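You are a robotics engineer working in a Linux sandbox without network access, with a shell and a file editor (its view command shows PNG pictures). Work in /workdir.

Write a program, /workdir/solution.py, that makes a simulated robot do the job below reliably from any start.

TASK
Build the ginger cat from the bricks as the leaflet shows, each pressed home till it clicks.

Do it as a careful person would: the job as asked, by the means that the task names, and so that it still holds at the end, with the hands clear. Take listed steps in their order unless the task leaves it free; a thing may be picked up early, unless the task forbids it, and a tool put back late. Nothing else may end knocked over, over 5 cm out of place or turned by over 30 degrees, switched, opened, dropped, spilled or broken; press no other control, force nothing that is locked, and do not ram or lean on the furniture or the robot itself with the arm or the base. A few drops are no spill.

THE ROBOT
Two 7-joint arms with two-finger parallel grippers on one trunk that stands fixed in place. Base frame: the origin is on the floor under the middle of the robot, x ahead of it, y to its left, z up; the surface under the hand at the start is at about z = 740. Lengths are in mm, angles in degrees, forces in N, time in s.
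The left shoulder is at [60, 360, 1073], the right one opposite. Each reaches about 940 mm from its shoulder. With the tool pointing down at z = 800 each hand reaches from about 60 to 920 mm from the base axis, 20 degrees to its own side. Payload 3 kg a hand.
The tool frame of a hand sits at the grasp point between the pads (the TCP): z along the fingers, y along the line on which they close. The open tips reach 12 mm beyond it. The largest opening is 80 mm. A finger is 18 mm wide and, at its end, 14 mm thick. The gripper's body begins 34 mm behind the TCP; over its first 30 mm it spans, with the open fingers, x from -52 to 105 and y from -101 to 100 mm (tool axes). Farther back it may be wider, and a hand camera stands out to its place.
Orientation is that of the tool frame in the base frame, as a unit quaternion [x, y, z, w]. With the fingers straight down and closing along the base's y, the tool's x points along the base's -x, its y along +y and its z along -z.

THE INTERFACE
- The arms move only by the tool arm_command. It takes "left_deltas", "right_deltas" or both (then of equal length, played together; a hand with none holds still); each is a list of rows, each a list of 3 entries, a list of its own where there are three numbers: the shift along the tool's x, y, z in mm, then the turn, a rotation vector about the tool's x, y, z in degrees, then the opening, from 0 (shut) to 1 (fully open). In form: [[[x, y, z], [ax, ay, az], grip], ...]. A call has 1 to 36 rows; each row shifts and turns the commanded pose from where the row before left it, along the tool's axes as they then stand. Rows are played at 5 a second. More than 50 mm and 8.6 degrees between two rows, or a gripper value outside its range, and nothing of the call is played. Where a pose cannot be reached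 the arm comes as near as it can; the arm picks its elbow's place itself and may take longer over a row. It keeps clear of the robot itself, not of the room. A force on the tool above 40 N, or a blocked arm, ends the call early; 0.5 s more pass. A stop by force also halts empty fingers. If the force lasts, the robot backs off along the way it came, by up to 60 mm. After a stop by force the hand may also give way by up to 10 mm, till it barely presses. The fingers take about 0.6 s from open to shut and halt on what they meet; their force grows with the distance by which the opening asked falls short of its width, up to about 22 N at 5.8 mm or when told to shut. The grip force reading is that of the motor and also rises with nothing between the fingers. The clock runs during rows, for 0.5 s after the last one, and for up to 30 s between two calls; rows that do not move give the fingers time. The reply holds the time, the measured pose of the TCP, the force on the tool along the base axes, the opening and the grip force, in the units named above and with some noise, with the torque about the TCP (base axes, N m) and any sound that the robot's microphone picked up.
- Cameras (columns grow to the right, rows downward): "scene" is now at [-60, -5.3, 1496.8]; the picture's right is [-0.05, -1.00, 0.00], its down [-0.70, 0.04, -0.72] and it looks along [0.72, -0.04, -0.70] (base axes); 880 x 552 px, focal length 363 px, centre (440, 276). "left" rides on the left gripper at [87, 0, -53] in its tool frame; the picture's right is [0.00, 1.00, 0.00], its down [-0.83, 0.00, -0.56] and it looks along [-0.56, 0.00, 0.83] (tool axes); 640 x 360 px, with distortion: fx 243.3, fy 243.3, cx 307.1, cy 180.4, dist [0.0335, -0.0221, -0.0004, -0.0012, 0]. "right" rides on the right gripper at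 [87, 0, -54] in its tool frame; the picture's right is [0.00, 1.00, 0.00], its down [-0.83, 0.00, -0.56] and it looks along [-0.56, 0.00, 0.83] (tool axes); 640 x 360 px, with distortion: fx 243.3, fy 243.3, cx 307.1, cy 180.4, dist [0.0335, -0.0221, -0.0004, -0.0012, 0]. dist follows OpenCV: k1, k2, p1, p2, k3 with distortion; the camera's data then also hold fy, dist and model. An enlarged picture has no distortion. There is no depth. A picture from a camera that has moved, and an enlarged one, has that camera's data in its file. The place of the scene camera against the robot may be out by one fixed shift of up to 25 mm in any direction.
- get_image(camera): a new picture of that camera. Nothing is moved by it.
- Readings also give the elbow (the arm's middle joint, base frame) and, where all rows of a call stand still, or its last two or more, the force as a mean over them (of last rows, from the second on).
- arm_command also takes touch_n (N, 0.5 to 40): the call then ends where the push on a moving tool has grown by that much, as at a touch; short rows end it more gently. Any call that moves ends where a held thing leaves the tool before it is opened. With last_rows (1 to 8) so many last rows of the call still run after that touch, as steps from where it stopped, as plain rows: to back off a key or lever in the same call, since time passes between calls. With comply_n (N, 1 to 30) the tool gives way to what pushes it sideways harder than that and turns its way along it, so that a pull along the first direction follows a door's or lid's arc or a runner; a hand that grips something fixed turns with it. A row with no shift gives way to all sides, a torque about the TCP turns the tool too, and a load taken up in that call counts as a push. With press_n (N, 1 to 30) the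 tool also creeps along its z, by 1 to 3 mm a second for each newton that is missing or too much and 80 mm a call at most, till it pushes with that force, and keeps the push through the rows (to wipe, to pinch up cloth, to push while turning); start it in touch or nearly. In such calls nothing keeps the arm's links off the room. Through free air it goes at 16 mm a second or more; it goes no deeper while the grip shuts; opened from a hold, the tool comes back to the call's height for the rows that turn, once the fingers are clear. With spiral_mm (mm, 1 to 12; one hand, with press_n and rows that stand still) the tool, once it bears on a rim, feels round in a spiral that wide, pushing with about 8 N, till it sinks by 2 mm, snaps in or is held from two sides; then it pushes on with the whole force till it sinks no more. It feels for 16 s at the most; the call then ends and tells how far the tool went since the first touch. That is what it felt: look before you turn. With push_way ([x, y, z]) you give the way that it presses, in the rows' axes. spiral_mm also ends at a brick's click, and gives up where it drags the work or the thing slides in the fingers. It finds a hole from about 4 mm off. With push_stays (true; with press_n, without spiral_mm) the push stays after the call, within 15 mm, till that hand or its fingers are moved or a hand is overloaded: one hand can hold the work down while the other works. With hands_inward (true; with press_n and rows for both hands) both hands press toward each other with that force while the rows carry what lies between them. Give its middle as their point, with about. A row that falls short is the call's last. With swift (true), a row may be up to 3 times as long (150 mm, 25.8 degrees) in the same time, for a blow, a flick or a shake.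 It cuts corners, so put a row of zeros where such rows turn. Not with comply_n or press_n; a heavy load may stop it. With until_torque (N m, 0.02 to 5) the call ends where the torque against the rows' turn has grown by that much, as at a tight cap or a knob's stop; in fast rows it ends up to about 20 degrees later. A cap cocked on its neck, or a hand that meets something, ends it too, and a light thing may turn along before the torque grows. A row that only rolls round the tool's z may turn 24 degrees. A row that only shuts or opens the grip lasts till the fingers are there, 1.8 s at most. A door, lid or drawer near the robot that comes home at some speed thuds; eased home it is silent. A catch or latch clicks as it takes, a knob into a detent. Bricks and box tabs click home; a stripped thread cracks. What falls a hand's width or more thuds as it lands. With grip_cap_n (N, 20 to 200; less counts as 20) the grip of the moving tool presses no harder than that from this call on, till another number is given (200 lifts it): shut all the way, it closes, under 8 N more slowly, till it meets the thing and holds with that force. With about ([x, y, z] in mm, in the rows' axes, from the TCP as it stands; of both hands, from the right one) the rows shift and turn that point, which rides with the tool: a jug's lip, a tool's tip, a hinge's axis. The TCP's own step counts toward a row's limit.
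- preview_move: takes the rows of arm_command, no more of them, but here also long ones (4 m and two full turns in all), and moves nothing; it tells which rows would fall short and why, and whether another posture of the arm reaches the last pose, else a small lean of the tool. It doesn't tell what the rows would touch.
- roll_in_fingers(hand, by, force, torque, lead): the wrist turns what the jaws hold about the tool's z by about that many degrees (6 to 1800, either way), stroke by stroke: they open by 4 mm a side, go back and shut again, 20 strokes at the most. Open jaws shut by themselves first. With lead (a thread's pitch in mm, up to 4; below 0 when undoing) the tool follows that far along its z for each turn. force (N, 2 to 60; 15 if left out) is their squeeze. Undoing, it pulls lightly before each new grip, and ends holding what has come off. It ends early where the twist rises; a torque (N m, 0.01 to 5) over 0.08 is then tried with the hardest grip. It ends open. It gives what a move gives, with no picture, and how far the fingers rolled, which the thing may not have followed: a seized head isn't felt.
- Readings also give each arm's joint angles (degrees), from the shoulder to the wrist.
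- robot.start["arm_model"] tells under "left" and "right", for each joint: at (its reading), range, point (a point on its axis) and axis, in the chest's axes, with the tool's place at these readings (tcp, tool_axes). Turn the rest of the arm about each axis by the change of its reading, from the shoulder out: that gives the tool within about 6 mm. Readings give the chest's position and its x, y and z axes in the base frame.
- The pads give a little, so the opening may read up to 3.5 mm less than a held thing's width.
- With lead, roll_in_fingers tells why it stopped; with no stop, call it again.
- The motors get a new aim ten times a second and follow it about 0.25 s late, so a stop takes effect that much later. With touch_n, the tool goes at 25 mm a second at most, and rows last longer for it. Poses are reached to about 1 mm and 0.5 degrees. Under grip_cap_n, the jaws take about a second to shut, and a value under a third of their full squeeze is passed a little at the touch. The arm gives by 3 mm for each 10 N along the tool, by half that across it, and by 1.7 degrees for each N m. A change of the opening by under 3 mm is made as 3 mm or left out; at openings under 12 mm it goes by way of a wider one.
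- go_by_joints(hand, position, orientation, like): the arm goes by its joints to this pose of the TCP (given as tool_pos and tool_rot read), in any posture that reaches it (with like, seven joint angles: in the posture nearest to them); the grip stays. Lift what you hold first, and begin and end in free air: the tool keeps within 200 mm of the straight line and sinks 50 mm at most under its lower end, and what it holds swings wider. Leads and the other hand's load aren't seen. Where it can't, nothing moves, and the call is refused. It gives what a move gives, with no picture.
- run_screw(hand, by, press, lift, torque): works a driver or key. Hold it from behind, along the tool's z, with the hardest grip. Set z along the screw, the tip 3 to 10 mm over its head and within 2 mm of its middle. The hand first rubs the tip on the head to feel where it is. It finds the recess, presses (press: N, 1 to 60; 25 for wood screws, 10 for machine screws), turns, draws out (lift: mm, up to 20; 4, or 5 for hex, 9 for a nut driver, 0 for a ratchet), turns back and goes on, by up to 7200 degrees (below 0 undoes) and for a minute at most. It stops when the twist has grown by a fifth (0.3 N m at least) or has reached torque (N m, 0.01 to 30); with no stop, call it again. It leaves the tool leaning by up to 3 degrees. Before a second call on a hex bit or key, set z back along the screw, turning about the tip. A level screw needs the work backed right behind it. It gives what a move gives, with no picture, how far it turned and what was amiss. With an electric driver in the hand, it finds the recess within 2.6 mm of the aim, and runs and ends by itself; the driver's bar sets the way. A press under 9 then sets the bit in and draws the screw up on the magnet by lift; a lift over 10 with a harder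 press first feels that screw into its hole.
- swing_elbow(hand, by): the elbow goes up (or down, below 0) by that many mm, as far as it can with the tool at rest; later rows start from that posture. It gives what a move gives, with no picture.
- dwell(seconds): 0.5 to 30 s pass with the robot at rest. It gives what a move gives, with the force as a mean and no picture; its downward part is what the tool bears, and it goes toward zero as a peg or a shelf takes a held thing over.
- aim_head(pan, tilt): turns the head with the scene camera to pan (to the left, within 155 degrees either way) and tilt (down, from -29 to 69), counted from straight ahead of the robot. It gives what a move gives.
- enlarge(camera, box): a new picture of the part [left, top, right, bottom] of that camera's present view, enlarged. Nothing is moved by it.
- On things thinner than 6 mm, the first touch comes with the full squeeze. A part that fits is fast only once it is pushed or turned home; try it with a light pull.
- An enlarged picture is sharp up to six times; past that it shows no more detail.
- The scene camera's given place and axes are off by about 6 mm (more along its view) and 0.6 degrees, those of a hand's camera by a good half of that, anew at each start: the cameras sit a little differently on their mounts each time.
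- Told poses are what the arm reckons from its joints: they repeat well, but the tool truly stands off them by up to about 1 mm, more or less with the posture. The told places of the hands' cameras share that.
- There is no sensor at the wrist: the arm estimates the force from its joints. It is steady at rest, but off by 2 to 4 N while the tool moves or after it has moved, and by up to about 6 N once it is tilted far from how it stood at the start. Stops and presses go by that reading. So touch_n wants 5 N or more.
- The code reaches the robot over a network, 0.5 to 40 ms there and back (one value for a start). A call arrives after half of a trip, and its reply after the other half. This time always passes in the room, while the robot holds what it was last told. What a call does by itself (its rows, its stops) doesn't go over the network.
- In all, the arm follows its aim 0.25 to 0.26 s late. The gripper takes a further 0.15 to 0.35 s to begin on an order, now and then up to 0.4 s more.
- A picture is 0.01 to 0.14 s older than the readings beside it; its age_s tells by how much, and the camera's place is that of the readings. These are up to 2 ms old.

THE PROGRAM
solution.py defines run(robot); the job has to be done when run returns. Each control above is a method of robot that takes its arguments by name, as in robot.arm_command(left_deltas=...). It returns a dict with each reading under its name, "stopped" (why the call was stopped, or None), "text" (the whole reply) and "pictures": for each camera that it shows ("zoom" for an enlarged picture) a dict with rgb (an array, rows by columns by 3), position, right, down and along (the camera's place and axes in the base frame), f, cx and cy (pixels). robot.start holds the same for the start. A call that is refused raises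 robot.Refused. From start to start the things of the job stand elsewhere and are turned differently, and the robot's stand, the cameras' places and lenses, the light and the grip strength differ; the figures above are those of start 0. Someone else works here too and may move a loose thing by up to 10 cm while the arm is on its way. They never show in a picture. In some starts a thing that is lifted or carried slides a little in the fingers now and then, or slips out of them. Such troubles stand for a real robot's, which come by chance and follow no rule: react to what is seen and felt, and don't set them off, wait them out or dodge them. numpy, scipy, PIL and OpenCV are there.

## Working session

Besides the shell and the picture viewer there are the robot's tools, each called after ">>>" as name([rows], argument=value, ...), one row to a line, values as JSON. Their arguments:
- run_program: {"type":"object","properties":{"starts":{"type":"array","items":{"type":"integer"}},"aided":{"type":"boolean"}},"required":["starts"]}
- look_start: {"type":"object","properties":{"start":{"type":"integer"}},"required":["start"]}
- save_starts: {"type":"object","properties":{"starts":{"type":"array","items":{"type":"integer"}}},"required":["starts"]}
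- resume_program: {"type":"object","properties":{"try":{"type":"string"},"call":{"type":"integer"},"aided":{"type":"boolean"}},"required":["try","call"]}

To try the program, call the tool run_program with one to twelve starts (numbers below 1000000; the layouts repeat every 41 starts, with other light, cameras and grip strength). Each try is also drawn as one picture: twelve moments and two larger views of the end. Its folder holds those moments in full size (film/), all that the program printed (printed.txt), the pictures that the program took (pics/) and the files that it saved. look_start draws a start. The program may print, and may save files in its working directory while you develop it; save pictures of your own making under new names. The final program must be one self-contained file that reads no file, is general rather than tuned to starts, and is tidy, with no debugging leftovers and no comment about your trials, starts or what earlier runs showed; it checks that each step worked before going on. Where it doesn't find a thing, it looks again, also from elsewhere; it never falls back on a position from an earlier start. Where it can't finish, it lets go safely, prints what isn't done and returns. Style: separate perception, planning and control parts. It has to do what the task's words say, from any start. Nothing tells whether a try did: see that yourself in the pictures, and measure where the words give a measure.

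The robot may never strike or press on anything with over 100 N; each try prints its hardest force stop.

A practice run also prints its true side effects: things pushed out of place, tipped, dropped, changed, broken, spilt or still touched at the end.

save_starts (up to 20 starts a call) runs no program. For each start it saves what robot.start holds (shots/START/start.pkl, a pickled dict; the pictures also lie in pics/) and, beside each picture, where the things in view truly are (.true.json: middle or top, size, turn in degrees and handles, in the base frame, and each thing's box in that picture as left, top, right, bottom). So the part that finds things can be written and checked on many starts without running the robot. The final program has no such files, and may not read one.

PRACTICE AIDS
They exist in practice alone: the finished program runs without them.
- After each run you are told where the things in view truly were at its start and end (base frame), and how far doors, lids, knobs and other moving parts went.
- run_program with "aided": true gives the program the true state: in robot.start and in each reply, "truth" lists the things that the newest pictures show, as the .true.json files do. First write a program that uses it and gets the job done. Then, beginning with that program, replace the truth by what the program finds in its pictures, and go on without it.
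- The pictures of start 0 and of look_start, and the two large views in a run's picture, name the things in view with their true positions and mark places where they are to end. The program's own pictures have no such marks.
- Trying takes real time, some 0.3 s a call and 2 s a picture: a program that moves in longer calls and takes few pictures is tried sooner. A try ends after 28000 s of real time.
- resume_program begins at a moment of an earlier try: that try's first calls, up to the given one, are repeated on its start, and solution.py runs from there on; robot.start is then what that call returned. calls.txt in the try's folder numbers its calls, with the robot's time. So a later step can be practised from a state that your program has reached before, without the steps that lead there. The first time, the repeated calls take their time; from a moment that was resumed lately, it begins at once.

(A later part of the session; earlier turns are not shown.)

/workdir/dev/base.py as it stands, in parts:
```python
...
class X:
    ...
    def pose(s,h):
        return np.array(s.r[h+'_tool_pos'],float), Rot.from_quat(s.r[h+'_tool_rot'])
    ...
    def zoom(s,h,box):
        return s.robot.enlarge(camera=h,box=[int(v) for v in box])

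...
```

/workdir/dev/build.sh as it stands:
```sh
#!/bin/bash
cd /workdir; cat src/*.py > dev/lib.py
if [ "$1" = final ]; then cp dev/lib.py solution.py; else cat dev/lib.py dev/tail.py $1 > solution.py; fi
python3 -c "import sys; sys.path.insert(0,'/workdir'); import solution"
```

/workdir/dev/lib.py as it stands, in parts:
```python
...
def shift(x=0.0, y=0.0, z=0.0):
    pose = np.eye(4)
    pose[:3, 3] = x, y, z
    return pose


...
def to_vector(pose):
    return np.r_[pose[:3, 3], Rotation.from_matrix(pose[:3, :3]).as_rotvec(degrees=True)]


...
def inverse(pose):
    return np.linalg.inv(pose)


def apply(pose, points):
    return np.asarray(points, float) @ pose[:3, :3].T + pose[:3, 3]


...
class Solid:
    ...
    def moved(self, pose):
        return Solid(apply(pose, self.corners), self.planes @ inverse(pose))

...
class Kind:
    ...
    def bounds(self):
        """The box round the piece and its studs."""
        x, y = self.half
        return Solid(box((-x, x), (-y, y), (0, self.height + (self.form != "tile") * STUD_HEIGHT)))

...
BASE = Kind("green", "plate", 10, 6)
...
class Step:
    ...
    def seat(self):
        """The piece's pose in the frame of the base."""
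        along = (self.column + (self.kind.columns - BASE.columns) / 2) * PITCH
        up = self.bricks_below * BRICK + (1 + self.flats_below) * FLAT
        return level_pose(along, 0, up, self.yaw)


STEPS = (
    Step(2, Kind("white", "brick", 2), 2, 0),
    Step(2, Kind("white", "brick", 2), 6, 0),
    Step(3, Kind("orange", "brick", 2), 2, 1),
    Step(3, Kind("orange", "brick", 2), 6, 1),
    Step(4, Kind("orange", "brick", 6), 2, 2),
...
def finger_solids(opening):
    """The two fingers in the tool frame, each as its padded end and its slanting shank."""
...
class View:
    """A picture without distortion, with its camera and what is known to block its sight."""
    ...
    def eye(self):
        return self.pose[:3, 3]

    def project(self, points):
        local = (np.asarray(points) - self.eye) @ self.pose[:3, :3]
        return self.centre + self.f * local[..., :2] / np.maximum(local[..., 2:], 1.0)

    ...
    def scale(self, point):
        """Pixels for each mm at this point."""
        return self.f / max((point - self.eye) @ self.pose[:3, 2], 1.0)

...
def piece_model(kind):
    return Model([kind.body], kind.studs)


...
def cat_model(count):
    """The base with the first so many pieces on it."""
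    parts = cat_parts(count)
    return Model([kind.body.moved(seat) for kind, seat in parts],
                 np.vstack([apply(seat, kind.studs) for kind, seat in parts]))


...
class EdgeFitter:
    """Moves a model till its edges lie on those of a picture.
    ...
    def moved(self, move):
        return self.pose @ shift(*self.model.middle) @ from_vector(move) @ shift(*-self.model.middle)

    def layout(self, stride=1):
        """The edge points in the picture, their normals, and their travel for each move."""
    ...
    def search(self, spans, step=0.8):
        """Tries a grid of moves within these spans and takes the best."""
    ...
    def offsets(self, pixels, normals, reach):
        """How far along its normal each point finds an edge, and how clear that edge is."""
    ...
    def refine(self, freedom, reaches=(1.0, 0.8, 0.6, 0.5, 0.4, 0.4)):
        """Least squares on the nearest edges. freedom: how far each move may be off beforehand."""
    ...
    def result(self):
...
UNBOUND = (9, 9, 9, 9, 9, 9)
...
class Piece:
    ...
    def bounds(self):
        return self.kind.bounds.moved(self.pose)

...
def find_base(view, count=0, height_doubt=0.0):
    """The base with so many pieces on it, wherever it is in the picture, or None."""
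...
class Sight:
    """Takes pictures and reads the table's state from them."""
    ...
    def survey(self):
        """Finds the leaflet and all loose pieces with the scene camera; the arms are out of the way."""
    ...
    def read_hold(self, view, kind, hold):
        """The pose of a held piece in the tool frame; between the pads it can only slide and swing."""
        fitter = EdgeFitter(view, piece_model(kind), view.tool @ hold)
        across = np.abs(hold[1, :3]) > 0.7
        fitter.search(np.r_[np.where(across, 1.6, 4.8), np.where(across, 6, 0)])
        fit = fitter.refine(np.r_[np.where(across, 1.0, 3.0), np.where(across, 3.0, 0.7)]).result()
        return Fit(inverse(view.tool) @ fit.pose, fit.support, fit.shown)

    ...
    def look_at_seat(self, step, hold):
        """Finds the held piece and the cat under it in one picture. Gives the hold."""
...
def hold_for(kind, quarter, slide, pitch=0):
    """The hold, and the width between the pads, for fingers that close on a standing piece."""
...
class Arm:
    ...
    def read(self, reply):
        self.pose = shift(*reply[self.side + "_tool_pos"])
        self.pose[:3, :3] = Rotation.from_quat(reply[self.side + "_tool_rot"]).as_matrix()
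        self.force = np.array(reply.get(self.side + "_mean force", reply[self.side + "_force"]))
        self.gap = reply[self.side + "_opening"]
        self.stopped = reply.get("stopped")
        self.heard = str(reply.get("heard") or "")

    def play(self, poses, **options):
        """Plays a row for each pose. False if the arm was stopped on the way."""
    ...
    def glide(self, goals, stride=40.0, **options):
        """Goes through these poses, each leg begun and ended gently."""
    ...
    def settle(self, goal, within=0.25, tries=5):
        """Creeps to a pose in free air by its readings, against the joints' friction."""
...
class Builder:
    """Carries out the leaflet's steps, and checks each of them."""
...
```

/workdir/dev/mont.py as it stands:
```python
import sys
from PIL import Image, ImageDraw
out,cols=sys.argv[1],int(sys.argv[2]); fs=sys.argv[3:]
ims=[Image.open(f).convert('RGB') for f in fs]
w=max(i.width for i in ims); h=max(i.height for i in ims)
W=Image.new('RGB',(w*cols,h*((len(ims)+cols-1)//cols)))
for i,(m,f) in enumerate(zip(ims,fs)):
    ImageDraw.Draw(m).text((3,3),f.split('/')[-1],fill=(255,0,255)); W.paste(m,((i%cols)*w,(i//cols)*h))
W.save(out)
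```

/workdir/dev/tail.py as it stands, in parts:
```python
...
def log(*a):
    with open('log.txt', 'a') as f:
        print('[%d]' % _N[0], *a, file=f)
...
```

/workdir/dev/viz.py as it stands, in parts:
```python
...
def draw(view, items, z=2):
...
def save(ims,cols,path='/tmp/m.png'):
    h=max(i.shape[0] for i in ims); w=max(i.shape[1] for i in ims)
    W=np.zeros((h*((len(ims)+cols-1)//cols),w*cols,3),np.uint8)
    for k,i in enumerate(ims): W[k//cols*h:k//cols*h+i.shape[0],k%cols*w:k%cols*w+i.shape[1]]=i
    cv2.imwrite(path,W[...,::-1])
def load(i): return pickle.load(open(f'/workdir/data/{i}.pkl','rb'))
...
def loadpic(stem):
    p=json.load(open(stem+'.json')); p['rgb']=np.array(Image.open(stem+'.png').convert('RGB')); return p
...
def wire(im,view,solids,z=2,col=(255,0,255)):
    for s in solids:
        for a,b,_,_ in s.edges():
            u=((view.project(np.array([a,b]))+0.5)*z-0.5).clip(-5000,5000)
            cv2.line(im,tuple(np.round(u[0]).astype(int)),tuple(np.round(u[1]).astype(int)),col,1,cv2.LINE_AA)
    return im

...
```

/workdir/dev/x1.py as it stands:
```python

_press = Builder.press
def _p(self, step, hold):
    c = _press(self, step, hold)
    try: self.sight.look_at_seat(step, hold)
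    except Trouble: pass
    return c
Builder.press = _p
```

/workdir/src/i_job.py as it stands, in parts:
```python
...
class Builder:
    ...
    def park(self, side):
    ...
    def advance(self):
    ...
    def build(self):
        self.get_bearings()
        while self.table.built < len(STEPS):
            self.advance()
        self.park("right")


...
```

```bash
cd /workdir; python3 - <<'E'
p='src/i_job.py'; s=open(p).read()
s=s.replace('''        while self.table.built < len(STEPS):
            self.advance()
''','''        troubles = 0
        while self.table.built < len(STEPS) and troubles < 3:
            try:
                self.advance()
            except Trouble as trouble:
                troubles += 1
                if self.arms["right"].opening == 0 or "click" in str(trouble):
                    raise
                for side in self.arms:
                    self.park(side)
                self.sight.survey()
''')
open(p,'w').write(s)
E
dev/build.sh dev/x1.py
```

```text
(no output)
```

>>> run_program(starts=[0])

```text
start 0: the program ran to its end; ended at 88 s after 49 calls; force stops 0; side effects: none; picture: runs/009_start0/film.png
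truly, at the start (base frame, mm): green base plate middle [766.0, -110.0, 745.0], turned -93.0 degrees; white two-by-two brick middle [625.0, -206.0, 752.0], turned 93.0 degrees; white two-by-two brick middle [712.0, -402.0, 752.0], turned -93.0 degrees; orange two-by-two brick middle [605.0, -432.0, 752.0], turned -69.0 degrees; orange two-by-two brick middle [791.0, 29.0, 752.0], turned -58.0 degrees; orange two-by-six brick middle [792.0, -345.0, 752.0], turned 94.0 degrees; orange two-by-three brick middle [614.0, -19.0, 752.0], turned -99.0 degrees; brown two-by-two brick middle [755.0, -244.0, 752.0], turned -88.0 degrees; white two-by-two brick middle [663.0, -317.0, 752.0], turned 100.0 degrees; orange two-by-two building tile middle [616.0, -367.0, 743.0], turned 84.0 degrees; red two-by-two building plate middle [609.0, -265.0, 745.0], turned -78.0 degrees; brown one-by-two brick middle [575.0, -167.0, 752.0], turned -76.0 degrees; white two-by-four brick middle [719.0, 178.0, 752.0], turned -78.0 degrees; orange one-by-two brick middle [698.0, 24.0, 752.0], turned -101.0 degrees; orange two-by-two brick middle [795.0, 118.0, 752.0], turned 87.0 degrees; green one-by-two brick middle [606.0, 118.0, 752.0], turned -82.0 degrees
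truly, at the end (base frame, mm): green base plate middle [767.0, -110.0, 745.0], turned -93.0 degrees; white two-by-two brick middle [770.0, -79.0, 762.0], turned 87.0 degrees; white two-by-two brick middle [712.0, -402.0, 752.0], turned -93.0 degrees; orange two-by-two brick middle [605.0, -432.0, 752.0], turned -69.0 degrees; orange two-by-two brick middle [791.0, 29.0, 752.0], turned -58.0 degrees; orange two-by-six brick middle [792.0, -345.0, 752.0], turned 94.0 degrees; orange two-by-three brick middle [614.0, -19.0, 752.0], turned -99.0 degrees; brown two-by-two brick middle [755.0, -244.0, 752.0], turned -88.0 degrees; white two-by-two brick middle [663.0, -317.0, 752.0], turned 100.0 degrees; orange two-by-two building tile middle [616.0, -367.0, 743.0], turned 84.0 degrees; red two-by-two building plate middle [609.0, -265.0, 745.0], turned -78.0 degrees; brown one-by-two brick middle [575.0, -167.0, 752.0], turned -76.0 degrees; white two-by-four brick middle [719.0, 178.0, 752.0], turned -78.0 degrees; orange one-by-two brick middle [698.0, 24.0, 752.0], turned -101.0 degrees; orange two-by-two brick middle [795.0, 118.0, 752.0], turned 87.0 degrees; green one-by-two brick middle [606.0, 118.0, 752.0], turned -82.0 degrees
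EXC Trouble('no click')
```

```bash
cd /workdir; grep -v '^    <' runs/009_start0/log.txt | sed -n '/^\[27/,$p' | grep '^\[' | cut -c1-230; ls runs/009_start0/pics | tail -12;  python3 dev/mont.py /tmp/m.png 2 $(ls runs/009_start0/pics/*zoom.png | tail -4)
```

```text
[27]    cmd r 20 t60 [ 625.9  -206.3   828.7    92.92    0.08   -0.08] F [0.0, 0.1, -0.2] o 44.1 0.1   
[28]   look_at_piece -> <white 2x2 brick [ 625.77 -205.88  740.      3.17   -0.      0.  ] 0.83>
[28] take <white 2x2 brick [ 625.77 -205.88  740.      3.17   -0.      0.  ] 0.83> <grasp right [ 625.77 -205.88  758.9    93.17    0.      0.  ] open 44 cost 0.8>
[29]    cmd r 5 t61 [ 625.7  -206.2   799.1    93.4    -0.08   -0.08] F [0.3, -0.1, 1.6] o 44.1 0.0   
[30]    cmd r 10 t64 [ 626.5  -206.6   758.5    93.32    0.     -0.16] F [0.3, 0.2, 0.7] o 44.1 0.1 {'touch_n': 9.0}  
[31]    cmd r 1 t65 [ 626.5  -206.7   758.6    93.32    0.     -0.16] F [0.28, 0.18, 0.64] o 44.1 0.0   
[32]    cmd r 2 t66 [ 625.4  -205.4   758.6    93.32    0.     -0.16] F [-0.4, -0.8, 0.4] o 44.1 0.0   
[33]    cmd r 2 t66 [ 625.5  -205.4   758.6    92.75    0.     -0.16] F [-0.4, -0.5, 0.0] o 44.1 0.0   
[34]    cmd r 3 t68 [ 625.8  -205.3   758.8    92.92   -0.01    0.32] F [-1.13, -0.13, -0.25] o 31.1 22.0   
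[35]    cmd r 5 t70 [ 625.5  -206.1   794.5    92.92    0.     -0.16] F [-0.3, -0.7, 0.1] o 31.1 22.0   
[36]   read_hold -> <fit [-0.92 -0.07 18.88 -0.39 -0.13 -0.26] sup 0.80 shown 0.90>
[37]    cmd r 11 t72 [768.4  -79.   805.    86.68   0.09   0.24] F [-1.5, -0.2, 0.5] o 31.1 21.6   
[38]   read_hold -> <fit [-0.55 -0.12 18.77 -0.46 -0.12 -0.44] sup 0.76 shown 0.90>
[38]   seat: base moved [ 0.2   0.05  0.43 -0.05  0.06  0.04] base [ 766.74 -110.34  740.35  -92.84   -0.06   -0.05] piece rel seat [ 0.    0.11 39.46  0.24 -0.1  -0.02]
[39]    cmd r 10 t75 [768.4  -79.2  774.2   86.68   0.09   0.24] F [0.3, 1.1, 2.4] o 31.1 22.4 {'touch_n': 9.0}  
[40]   read_hold -> <fit [-0.59 -0.13 18.68 -0.3   0.22 -0.38] sup 0.81 shown 0.90>
[40]   seat: base moved [-0.03  0.16 -0.26 -0.04  0.1   0.02] base [ 766.9  -110.32  740.09  -92.82   -0.15   -0.09] piece rel seat [ 0.19 -0.    8.95  0.23  0.14 -0.21]
[41]    cmd r 3 t76 [768.5  -79.1  770.7   86.68   0.09   0.24] F [0.1, 0.1, 2.6] o 31.1 21.8   
[41] press step0 white 2x2 brick [-0.59 -0.13 18.68 -0.3   0.22 -0.38]
[42]    cmd r 10 t79 [769.4  -79.1  769.3   86.76   0.01   0.32] F [-2.64, -1.1, 13.33] o 31.1 22.0   
[43]    cmd r 4 t80 [769.8  -78.8  769.3   86.76   0.09   0.24] F [-4.23, -1.81, 18.31] o 31.1 21.9   
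[44]    cmd r 4 t81 [770.   -78.6  769.3   86.76   0.17   0.16] F [-4.08, -0.74, 20.93] o 31.1 21.9   
[45]    cmd r 4 t82 [770.2  -78.6  769.2   86.76   0.32  -0.01] F [-6.5, -1.89, 25.66] o 31.1 21.6   
[46]    cmd r 6 t84 [769.9  -78.6  769.2   86.68   0.32  -0.01] F [1.3, 1.6, 8.8] o 31.1 22.0   
[47]   read_hold -> <fit [-0.48  0.01 18.44 -0.33  0.2   0.13] sup 0.73 shown 0.82>
[47]   seat: base moved [-0.26  0.98 -0.04  0.   -0.07 -0.04] base [ 767.9  -110.11  740.04  -92.86   -0.08   -0.08] piece rel seat [-0.17  0.41  4.27 -0.05  0.44 -0.14]
[48]    cmd r 3 t86 [769.8  -78.6  769.2   86.68   0.32  -0.01] F [-0.18, 0.28, 1.86] o 42.0 0.1   
[49]    cmd r 5 t88 [768.6  -79.   809.5   86.68  -0.15   0.49] F [0.4, -0.8, -0.1] o 42.0 0.1   
[49] TROUBLE no click
[49] Traceback (most recent call last):
033_zoom.json
033_zoom.png
036_zoom.json
036_zoom.png
045_zoom.json
045_zoom.png
048_zoom.json
048_zoom.png
050_zoom.json
050_zoom.png
059_zoom.json
059_zoom.png
```

View /tmp/m.png

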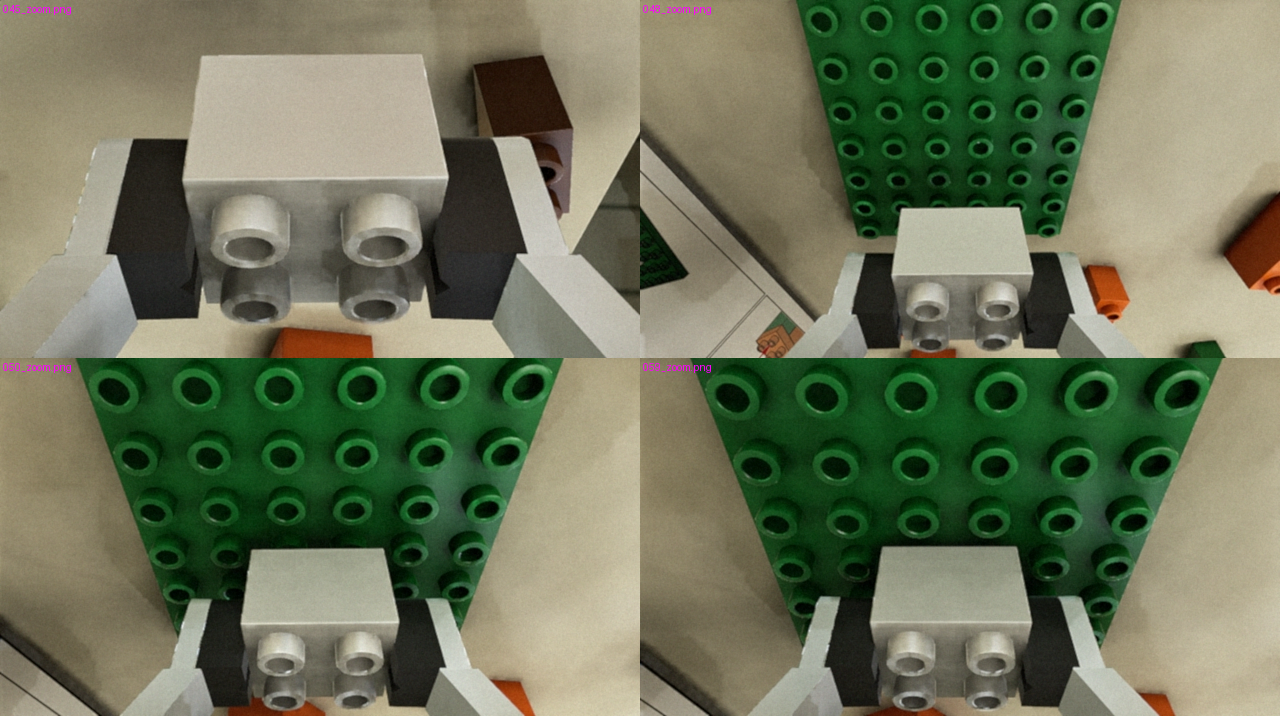

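```bash
cd /workdir; cat > dev/x2.py <<'E'

def _p(self, step, hold):
    arm=self.arms['right']
    offs=[(0,0)]+[(x,0) for x in (-1.6,-1.2,-.8,-.4,.4,.8,1.2,1.6)]+[(0,y) for y in (-1.6,-1.2,-.8,-.4,.4,.8,1.2,1.6)]+[(0,0)]
    for dx,dy in offs:
        goal=self.table.base@shift(dx,dy,5.5)@step.seat@inverse(hold)
        arm.settle(goal,within=0.2)
        s=arm.aim
        arm.play([shift(z=-d)@s for d in (0.7,1.4,2.1,2.8,3.3,3.3,3.3)])
        hold=self.sight.look_at_seat(step,hold)
        log('RES',dx,dy,to_vector(inverse(self.table.base @ step.seat) @ arm.pose @ hold),arm.force,arm.heard,arm.pose[2,3])
        if arm.heard: break
        arm.glide([shift(z=1)@s],stride=3)
    raise RuntimeError('done')
Builder.press = _p
E
dev/build.sh dev/x2.py
```

```text
(no output)
```

>>> run_program(starts=[0])

```text
start 0: the program ran to its end; ended at 224 s after 187 calls; force stops 0; side effects: brick cat is still touched; picture: runs/010_start0/film.png
truly, at the start (base frame, mm): green base plate middle [766.0, -110.0, 745.0], turned -93.0 degrees; white two-by-two brick middle [625.0, -206.0, 752.0], turned 93.0 degrees; white two-by-two brick middle [712.0, -402.0, 752.0], turned -93.0 degrees; orange two-by-two brick middle [605.0, -432.0, 752.0], turned -69.0 degrees; orange two-by-two brick middle [791.0, 29.0, 752.0], turned -58.0 degrees; orange two-by-six brick middle [792.0, -345.0, 752.0], turned 94.0 degrees; orange two-by-three brick middle [614.0, -19.0, 752.0], turned -99.0 degrees; brown two-by-two brick middle [755.0, -244.0, 752.0], turned -88.0 degrees; white two-by-two brick middle [663.0, -317.0, 752.0], turned 100.0 degrees; orange two-by-two building tile middle [616.0, -367.0, 743.0], turned 84.0 degrees; red two-by-two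 building plate middle [609.0, -265.0, 745.0], turned -78.0 degrees; brown one-by-two brick middle [575.0, -167.0, 752.0], turned -76.0 degrees; white two-by-four brick middle [719.0, 178.0, 752.0], turned -78.0 degrees; orange one-by-two brick middle [698.0, 24.0, 752.0], turned -101.0 degrees; orange two-by-two brick middle [795.0, 118.0, 752.0], turned 87.0 degrees; green one-by-two brick middle [606.0, 118.0, 752.0], turned -82.0 degrees
truly, at the end (base frame, mm): green base plate middle [770.0, -109.0, 745.0], turned -93.0 degrees; white two-by-two brick middle [772.0, -78.0, 764.0], turned 87.0 degrees; white two-by-two brick middle [712.0, -402.0, 752.0], turned -93.0 degrees; orange two-by-two brick middle [605.0, -432.0, 752.0], turned -69.0 degrees; orange two-by-two brick middle [791.0, 29.0, 752.0], turned -58.0 degrees; orange two-by-six brick middle [792.0, -345.0, 752.0], turned 94.0 degrees; orange two-by-three brick middle [614.0, -19.0, 752.0], turned -99.0 degrees; brown two-by-two brick middle [755.0, -244.0, 752.0], turned -88.0 degrees; white two-by-two brick middle [663.0, -317.0, 752.0], turned 100.0 degrees; orange two-by-two building tile middle [616.0, -367.0, 743.0], turned 84.0 degrees; red two-by-two building plate middle [609.0, -265.0, 745.0], turned -78.0 degrees; brown one-by-two brick middle [575.0, -167.0, 752.0], turned -76.0 degrees; white two-by-four brick middle [719.0, 178.0, 752.0], turned -78.0 degrees; orange one-by-two brick middle [698.0, 24.0, 752.0], turned -101.0 degrees; orange two-by-two brick middle [795.0, 118.0, 752.0], turned 87.0 degrees; green one-by-two brick middle [606.0, 118.0, 752.0], turned -82.0 degrees
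EXC RuntimeError('done')
```

```bash
cd /workdir; grep RES runs/010_start0/log.txt; grep -v '^    <' runs/010_start0/log.txt | sed -n '/RES/,$p' | grep '^\[' | cut -c1-200 | head -40
```

```text
[52] RES 0 0 [-1.22 -0.35  3.29  0.14 -0.04 -0.28] [ 0.21 -0.06  2.62]  768.7
[61] RES -1.6 0 [-1.03 -0.31  3.25 -0.27  0.07  0.07] [ 0.08 -1.17  2.5 ]  768.7
[67] RES -1.2 0 [-1.21 -0.25  3.42 -0.2   0.18 -0.08] [ 0.02 -0.7   3.34]  768.9
[76] RES -0.8 0 [-0.66  0.5   4.21  0.   -0.33 -0.18] [-1.65 -1.07  5.46]  769.7
[81] RES -0.4 0 [-0.1   0.09  4.06 -0.01  0.55 -0.33] [-0.17 -0.68  4.22]  769.4
[90] RES 0.4 0 [ 0.58  0.53  4.46  0.15 -0.47  0.39] [-0.35 -0.81  4.15]  769.7
[99] RES 0.8 0 [0.23 0.02 4.32 0.19 0.11 0.46] [-1.47 -1.56  4.3 ]  769.6
[108] RES 1.2 0 [ 1.19  0.02  4.04 -0.02  0.35  0.11] [ 0.25 -0.34  5.37]  769.5
[116] RES 1.6 0 [ 1.58  0.56  3.93  0.08 -0.33  0.17] [-0.13  0.28  5.19]  769.4
[125] RES 0 -1.6 [-0.2  -1.89  4.47  0.03  0.33 -0.31] [-1.52 -1.35  5.06]  769.8
[132] RES 0 -1.2 [-0.45 -0.86  3.84  0.12  0.12  0.09] [-1.03 -0.76  4.63]  769.5
[141] RES 0 -0.8 [ 0.38 -0.79  3.8   0.06  0.21  0.02] [ 0.08 -0.99  2.89]  769.5
[150] RES 0 -0.4 [0.01 0.45 3.62 0.1  0.16 0.24] [-2.   -2.47 15.3 ]  772.1
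[155] RES 0 0.4 [-0.39  0.07  3.74 -0.04  0.09  0.23] [-0.67  0.22  4.81]  772.2
[161] RES 0 0.8 [ 0.16  1.01  3.97  0.03 -0.12 -0.42] [-0.12 -1.08  5.59]  772.3
[170] RES 0 1.2 [-0.04  1.42  4.02 -0.2   0.38  0.22] [-0.87 -0.21  5.24]  772.4
[177] RES 0 1.6 [-0.16  1.36  4.17 -0.02 -0.34  0.24] [-1.19 -0.2   4.32]  772.5
[186] RES 0 0 [ 0.06  0.37  3.87 -0.15  0.29  0.11] [-1.35 -0.01  6.05]  772.3
[52] RES 0 0 [-1.22 -0.35  3.29  0.14 -0.04 -0.28] [ 0.21 -0.06  2.62]  768.7
[53]    cmd r 4 t87 [767.4  -79.3  772.    87.41  -0.24   0.09] F [-0.4, 0.3, -0.2] o 31.1 21.8   
[54]    cmd r 3 t88 [768.6  -79.2  771.5   87.41  -0.24   0.09] F [-0.7, 0.6, -0.2] o 31.1 22.0   
[55]    cmd r 2 t89 [768.6  -78.   770.3   87.89  -0.16   0.17] F [-0.7, 0.0, 0.2] o 31.1 21.8   
[56]    cmd r 2 t90 [768.4  -79.2  771.5   87.41  -0.16   0.17] F [-0.3, 0.2, 0.1] o 31.1 22.4   
[57]    cmd r 2 t91 [768.8  -78.2  770.3   87.41  -0.16   0.17] F [-0.1, -0.1, 0.9] o 31.1 22.0   
[58]    cmd r 2 t92 [768.7  -79.1  771.4   87.41  -0.16   0.17] F [-0.1, -0.5, 0.8] o 31.1 21.7   
[59]    cmd r 2 t93 [768.5  -78.3  770.8   87.73  -0.24   0.41] F [0.7, -0.9, 0.0] o 31.1 21.9   
[60]    cmd r 7 t95 [768.9  -78.3  768.7   87.73  -0.24   0.41] F [0.08, -1.17, 2.5] o 31.1 22.5   
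[61]   read_hold -> <fit [-0.84 -0.04 18.78  0.18  0.43 -0.12] sup 0.74 shown 0.82>
[61]   seat: base moved [-0.88  0.52  0.06  0.05  0.01  0.19] base [ 767.7  -110.53  740.2   -92.51   -0.11   -0.02] piece rel seat [-1.03 -0.31  3.25 -0.27  0.07  0.07]
[61] RES -1.6 0 [-1.03 -0.31  3.25 -0.27  0.07  0.07] [ 0.08 -1.17  2.5 ]  768.7
[62]    cmd r 4 t96 [768.5  -78.6  771.9   87.73  -0.24   0.41] F [-0.3, 0.2, -0.6] o 31.1 21.8   
[63]    cmd r 3 t97 [768.9  -78.4  771.8   87.73  -0.24  -0.08] F [-0.1, -0.4, -0.7] o 31.1 22.0   
[64]    cmd r 2 t98 [768.6  -78.   770.2   87.73  -0.24  -0.08] F [0.3, -0.5, 0.0] o 31.1 22.7   
[65]    cmd r 2 t99 [769.   -78.2  771.1   87.73  -0.16   0.33] F [0.5, -0.8, 0.6] o 31.1 22.1   
[66]    cmd r 7 t101 [769.2  -78.   768.9   87.73  -0.16   0.33] F [0.02, -0.7, 3.34] o 31.1 22.1   
[67]   read_hold -> <fit [-0.87 -0.03 18.79  0.23  0.46 -0.08] sup 0.76 shown 0.82>
[67]   seat: base moved [-0.18  0.29  0.02 -0.02 -0.    0.09] base [ 768.   -110.36  740.22  -92.42   -0.1    -0.04] piece rel seat [-1.21 -0.25  3.42 -0.2   0.18 -0.08]
[67] RES -1.2 0 [-1.21 -0.25  3.42 -0.2   0.18 -0.08] [ 0.02 -0.7   3.34]  768.9
[68]    cmd r 4 t102 [769.1  -78.5  771.9   87.73  -0.16   0.33] F [-0.7, -0.3, 0.4] o 31.1 21.9   
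[69]    cmd r 3 t104 [768.8  -78.5  771.3   87.73  -0.16   0.  ] F [-0.3, -0.4, 1.2] o 31.1 22.2   
[70]    cmd r 2 t104 [768.8  -78.4  771.2   87.73  -0.24  -0.08] F [-0.2, -0.4, 1.3] o 31.1 21.8   
[71]    cmd r 2 t105 [769.9  -78.4  770.5   88.06  -0.48   0.17] F [-0.7, -0.2, 0.6] o 31.1 21.7   
[72]    cmd r 2 t106 [769.9  -78.4  770.6   88.06  -0.48   0.17] F [-0.7, -0.1, 0.7] o 31.1 21.5   
[73]    cmd r 2 t107 [768.6  -78.3  771.6   87.57  -0.48   0.17] F [-0.2, -0.3, -0.3] o 31.1 22.0   
[74]    cmd r 2 t108 [769.6  -78.2  770.5   87.57  -0.48   0.17] F [-0.5, -0.8, 1.0] o 31.1 22.1   
[75]    cmd r 7 t110 [770.   -78.4  769.7   87.57  -0.4    0.25] F [-1.65, -1.07, 5.46] o 31.1 22.3   
[76]   read_hold -> <fit [-0.96 -0.01 18.86  0.04  0.18 -0.18] sup 0.78 shown 0.84>
[76]   seat: base moved [-0.2   0.14 -0.05 -0.02 -0.01  0.13] base [ 768.15 -110.17  740.17  -92.29   -0.1    -0.06] piece rel seat [-0.66  0.5   4.21  0.   -0.33 -0.18]
[76] RES -0.8 0 [-0.66  0.5   4.21  0.   -0.33 -0.18] [-1.65 -1.07  5.46]  769.7
[77]    cmd r 4 t112 [769.6  -78.4  771.4   87.57  -0.48   0.17] F [-0.2, -0.5, 0.3] o 31.1 21.7   
[78]    cmd r 3 t113 [768.5  -79.1  771.4   88.06   0.     0.16] F [0.9, -0.7, 0.7] o 31.1 22.8   
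[79]    cmd r 2 t114 [769.6  -78.8  771.3   87.57   0.     0.16] F [0.3, -0.6, -0.2] o 31.1 22.2   
[80]    cmd r 7 t115 [769.9  -78.9  769.4   87.49   0.08   0.08] F [-0.17, -0.68, 4.22] o 31.1 22.3   
[81]   read_hold -> <fit [-0.89  0.01 18.76  0.1   0.55 -0.01] sup 0.76 shown 0.82>
[81]   seat: base moved [-0.14  0.38 -0.04 -0.01 -0.01  0.01] base [ 768.53 -110.04  740.13  -92.28   -0.09   -0.07] piece rel seat [-0.1   0.09  4.06 -0.01  0.55 -0.33]
[81] RES -0.4 0 [-0.1   0.09  4.06 -0.01  0.55 -0.33] [-0.17 -0.68  4.22]  769.4
[82]    cmd r 4 t117 [770.   -78.9  771.3   87.57   0.     0.16] F [0.5, -0.4, -0.5] o 31.1 22.3   
[83]    cmd r 3 t118 [769.1  -79.3  771.3   88.06  -0.48   0.17] F [0.5, -0.6, 0.2] o 31.1 21.9   
```

```bash
cd /workdir/dev; cat >> viz.py <<'E'
import glob
def views(run):
    d=glob.glob(f'/workdir/runs/{run}*')[0]; recs=[]
    with open(d+'/views.pkl','rb') as f:
        while True:
            try: recs.append(pickle.load(f))
            except EOFError: break
    files=sorted(glob.glob(d+'/pics/*zoom.png'),key=lambda p:int(p.split('/')[-1].split('_')[0]))
    out={}
    for r,f in zip(recs,files):
        r['stem']=f[:-4]; out[r['n']]=r
    return out
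def getview(r):
    v=View(loadpic(r['stem']),r['corr']); v.tool=r['tool']
    if v.tool is not None: v.blockers=[s.moved(v.tool) for s in finger_solids(r['gap'])]
    return v
E
cat > t12.py <<'E'
from viz import *
R=views('010'); print(list(R))
K=STEPS[0].kind; hold=hold_for(K,2,0)[0]; ims=[]
for n in (36,52):
    n=min(R,key=lambda m:abs(m-n)); r=R[n]; v=getview(r)
    h=Sight.read_hold(None,v,K,hold); items=[(piece_model(K),v.tool@h.pose)]
    im=draw(v,items,2)
    if n>40:
        v.blockers=v.blockers+[K.bounds.moved(v.tool@h.pose)]
        c=EdgeFitter(v,cat_model(0),r['base']).search((5,5,0,0,0,2)).refine((9,9,1,.3,.3,9)).result()
        im=np.maximum(im,draw(v,[(cat_model(0),c.pose)],2))
    wire(im,v,v.blockers[:4]); ims.append(im)
save(ims,1)
E
python3 t12.py
```

```text
[3, 5, 7, 9, 11, 13, 16, 18, 20, 22, 23, 24, 25, 26, 28, 34, 36, 38, 52, 61, 67, 76, 81, 90, 99, 108, 116, 125, 132, 141, 150, 155, 161, 170, 177, 186]
```

View /tmp/m.png

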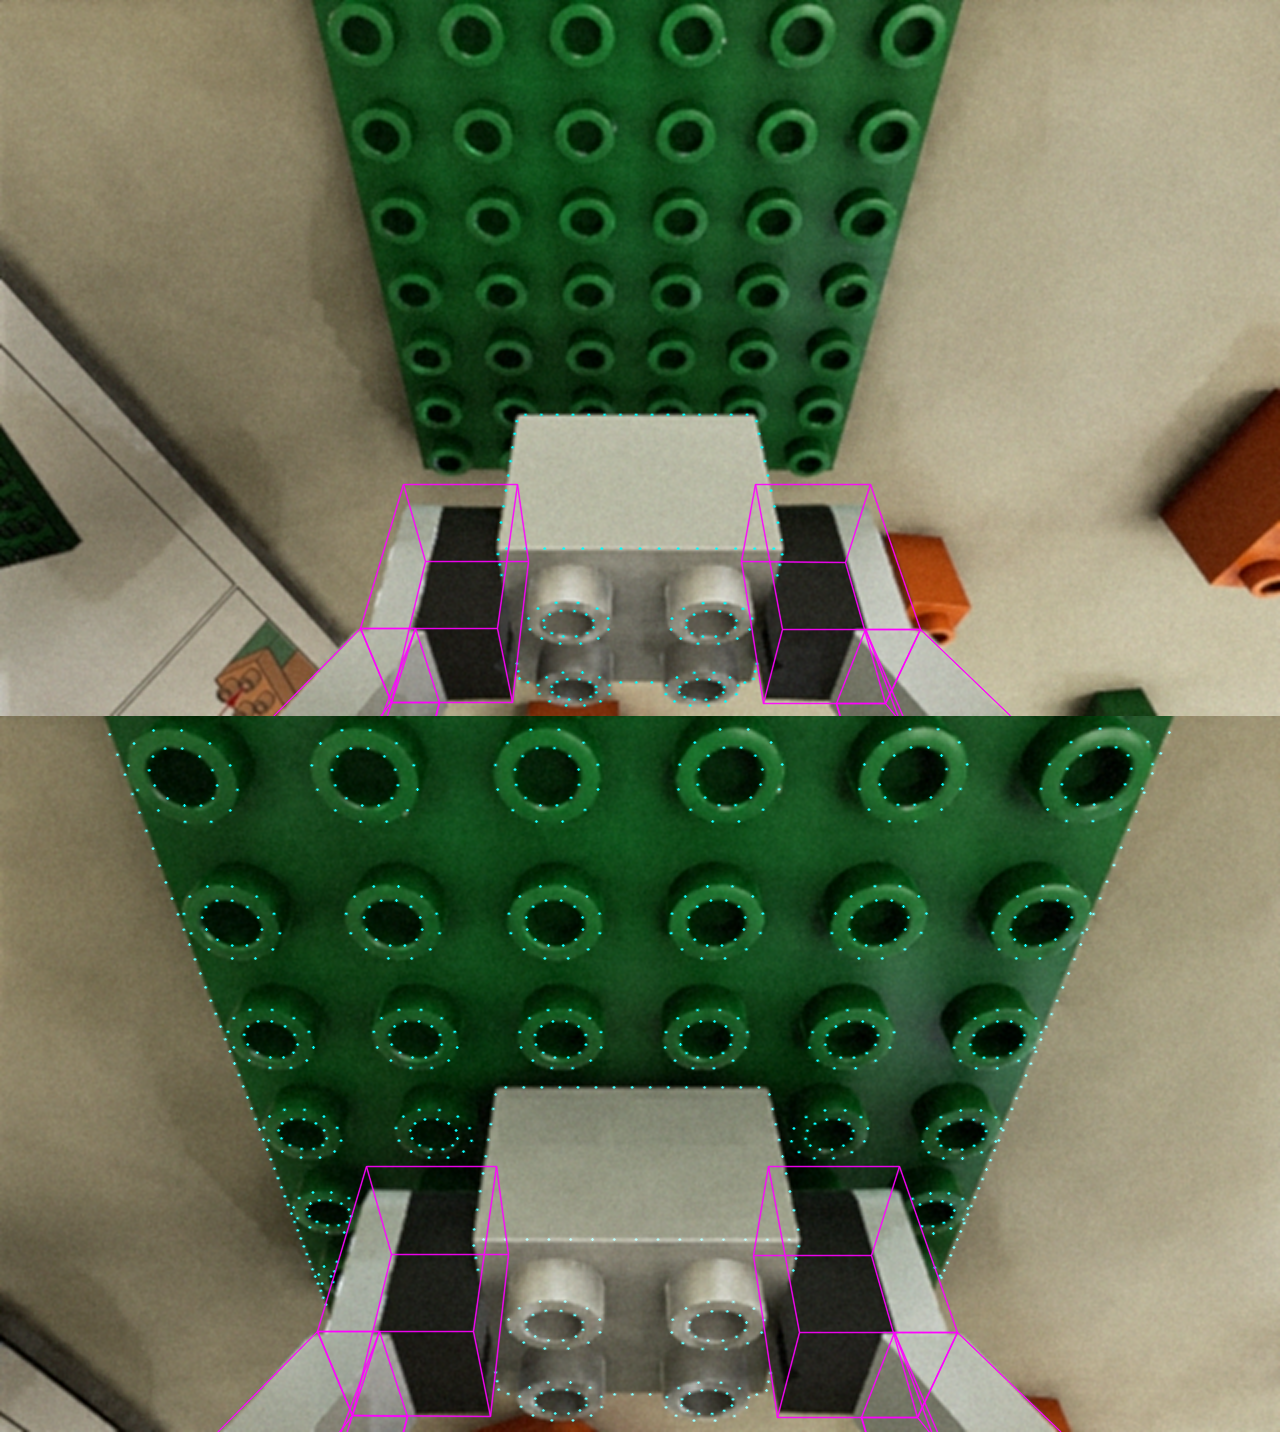

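```bash
cd /workdir/dev; cat > t13.py <<'E'
from viz import *
import lib
def dims_fit(cases):
    # cases: (view, kind, pose); unknown dims: d_half, d_height, d_studh, d_rim, d_hole
    H=np.zeros((5,5)); g=np.zeros(5); per=[]
    for v,kind,pose in cases:
        m=piece_model(kind); F=EdgeFitter(v,m,pose).refine(UNBOUND)
        px,n,tr=F.layout(); sc=v.scale(F.pose[:3,3]); off,cl=F.offsets(px,n,max(0.5*sc,1.5))
        P=m.points[F.index]; so=m.sort[F.index]; T=m.tangents[F.index]
        out=np.column_stack([T[:,1],-T[:,0],0*T[:,0]])
        D=np.zeros((5,len(P),3))
        D[0][so==0,:2]=(np.sign(P[:,:2])*(np.abs(np.abs(P[:,:2])-kind.half)<1e-3))[so==0]
        D[1][:,2]=np.minimum(P[:,2]/kind.height,1); D[2][so>0,2]=1; D[3][so==1]=out[so==1]; D[4][so==2]=out[so==2]
        J=np.column_stack([np.einsum('nk,nkm->nm',n,tr)]+[((v.project(apply(F.pose,P+0.1*d))-px)*n).sum(1)/0.1 for d in D])/sc
        off=off/sc; x=np.zeros(11)
        for _ in range(8):
            w=cl/(1+((off-J@x)/0.12)**2)**2; A=(J.T*w)@J+1e-4*np.eye(11); b=(J.T*w)@off; x=np.linalg.solve(A,b)
        S=A[6:,6:]-A[6:,:6]@np.linalg.solve(A[:6,:6],A[:6,6:]); H+=S; g+=S@x[6:]; per.append(x)
    return np.linalg.solve(H,g),np.array(per)
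if __name__=='__main__':
    R=views('010'); K=STEPS[0].kind; hold=hold_for(K,2,0)[0]; A=[];B=[];C=[]
    for n,r in R.items():
        v=getview(r)
        if n>=34:
            h=Sight.read_hold(None,v,K,hold); A.append((v,K,v.tool@h.pose))
            if n>34:
                v=getview(r); v.blockers.append(K.bounds.moved(v.tool@h.pose)); c=EdgeFitter(v,cat_model(0),r['base']).search((5,5,0,0,0,2)).refine(UNBOUND).result(); B.append((v,BASE,c.pose))
        elif n in (5,7,9,11,13): C.append((v,BASE,find_base(v,0,10).pose))
    for S in (A,B,C):
        d,per=dims_fit(S); print(d); print(per[:5])
E
python3 t13.py
```

```text
[-0.06 -0.33  0.12 -0.02 -0.08]
[[ 1.09  0.04  0.82 -0.05 -0.21 -0.02 -0.19 -0.21 -0.16 -0.02 -0.03]
 [ 0.83  0.02  0.6  -0.11 -0.02  0.08 -0.15 -0.21 -0.01 -0.02 -0.06]
 [ 0.19  0.02  0.2   0.05  0.05 -0.07 -0.   -0.26  0.15  0.01 -0.07]
 [ 0.53 -0.    0.43 -0.04 -0.04  0.06 -0.07 -0.28  0.07 -0.04 -0.08]
 [ 0.36  0.    0.33  0.01 -0.    0.02 -0.03 -0.4   0.24 -0.05 -0.03]]
[-0.05 -0.11  0.32  0.04 -0.01]
[[ 0.07  0.01  0.02  0.11  0.02 -0.04 -0.17  0.02  0.12  0.03 -0.06]
 [ 0.06  0.01 -0.35  0.07 -0.   -0.04  0.27 -0.35  0.81  0.04 -0.  ]
 [ 0.05  0.01 -0.59  0.08 -0.   -0.05  0.64 -0.59  1.27  0.03 -0.01]
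 [ 0.05  0.01 -0.08  0.08 -0.   -0.05 -0.08 -0.08  0.25  0.04 -0.  ]
 [ 0.06  0.02 -0.43  0.07 -0.03 -0.04  0.42 -0.43  0.96  0.03 -0.  ]]
[-0.17 -0.78  0.11  0.05 -0.1 ]
[[-0.    0.17  0.94 -0.15 -0.01 -0.   -0.15 -0.89  0.27  0.09 -0.2 ]
 [ 0.01  0.04  0.69 -0.09 -0.05  0.02 -0.15 -0.69  0.07  0.03 -0.04]
 [ 0.    0.04  1.26 -0.06  0.03  0.03 -0.04 -1.28  0.14  0.1  -0.17]
 [-0.11  0.05  6.99 -0.05  0.1  -0.   -0.37 -6.38 -0.32  0.04 -0.11]
 [-0.04 -0.02  0.02  0.04 -0.01 -0.01 -0.12  0.02  0.1   0.03 -0.04]]
```

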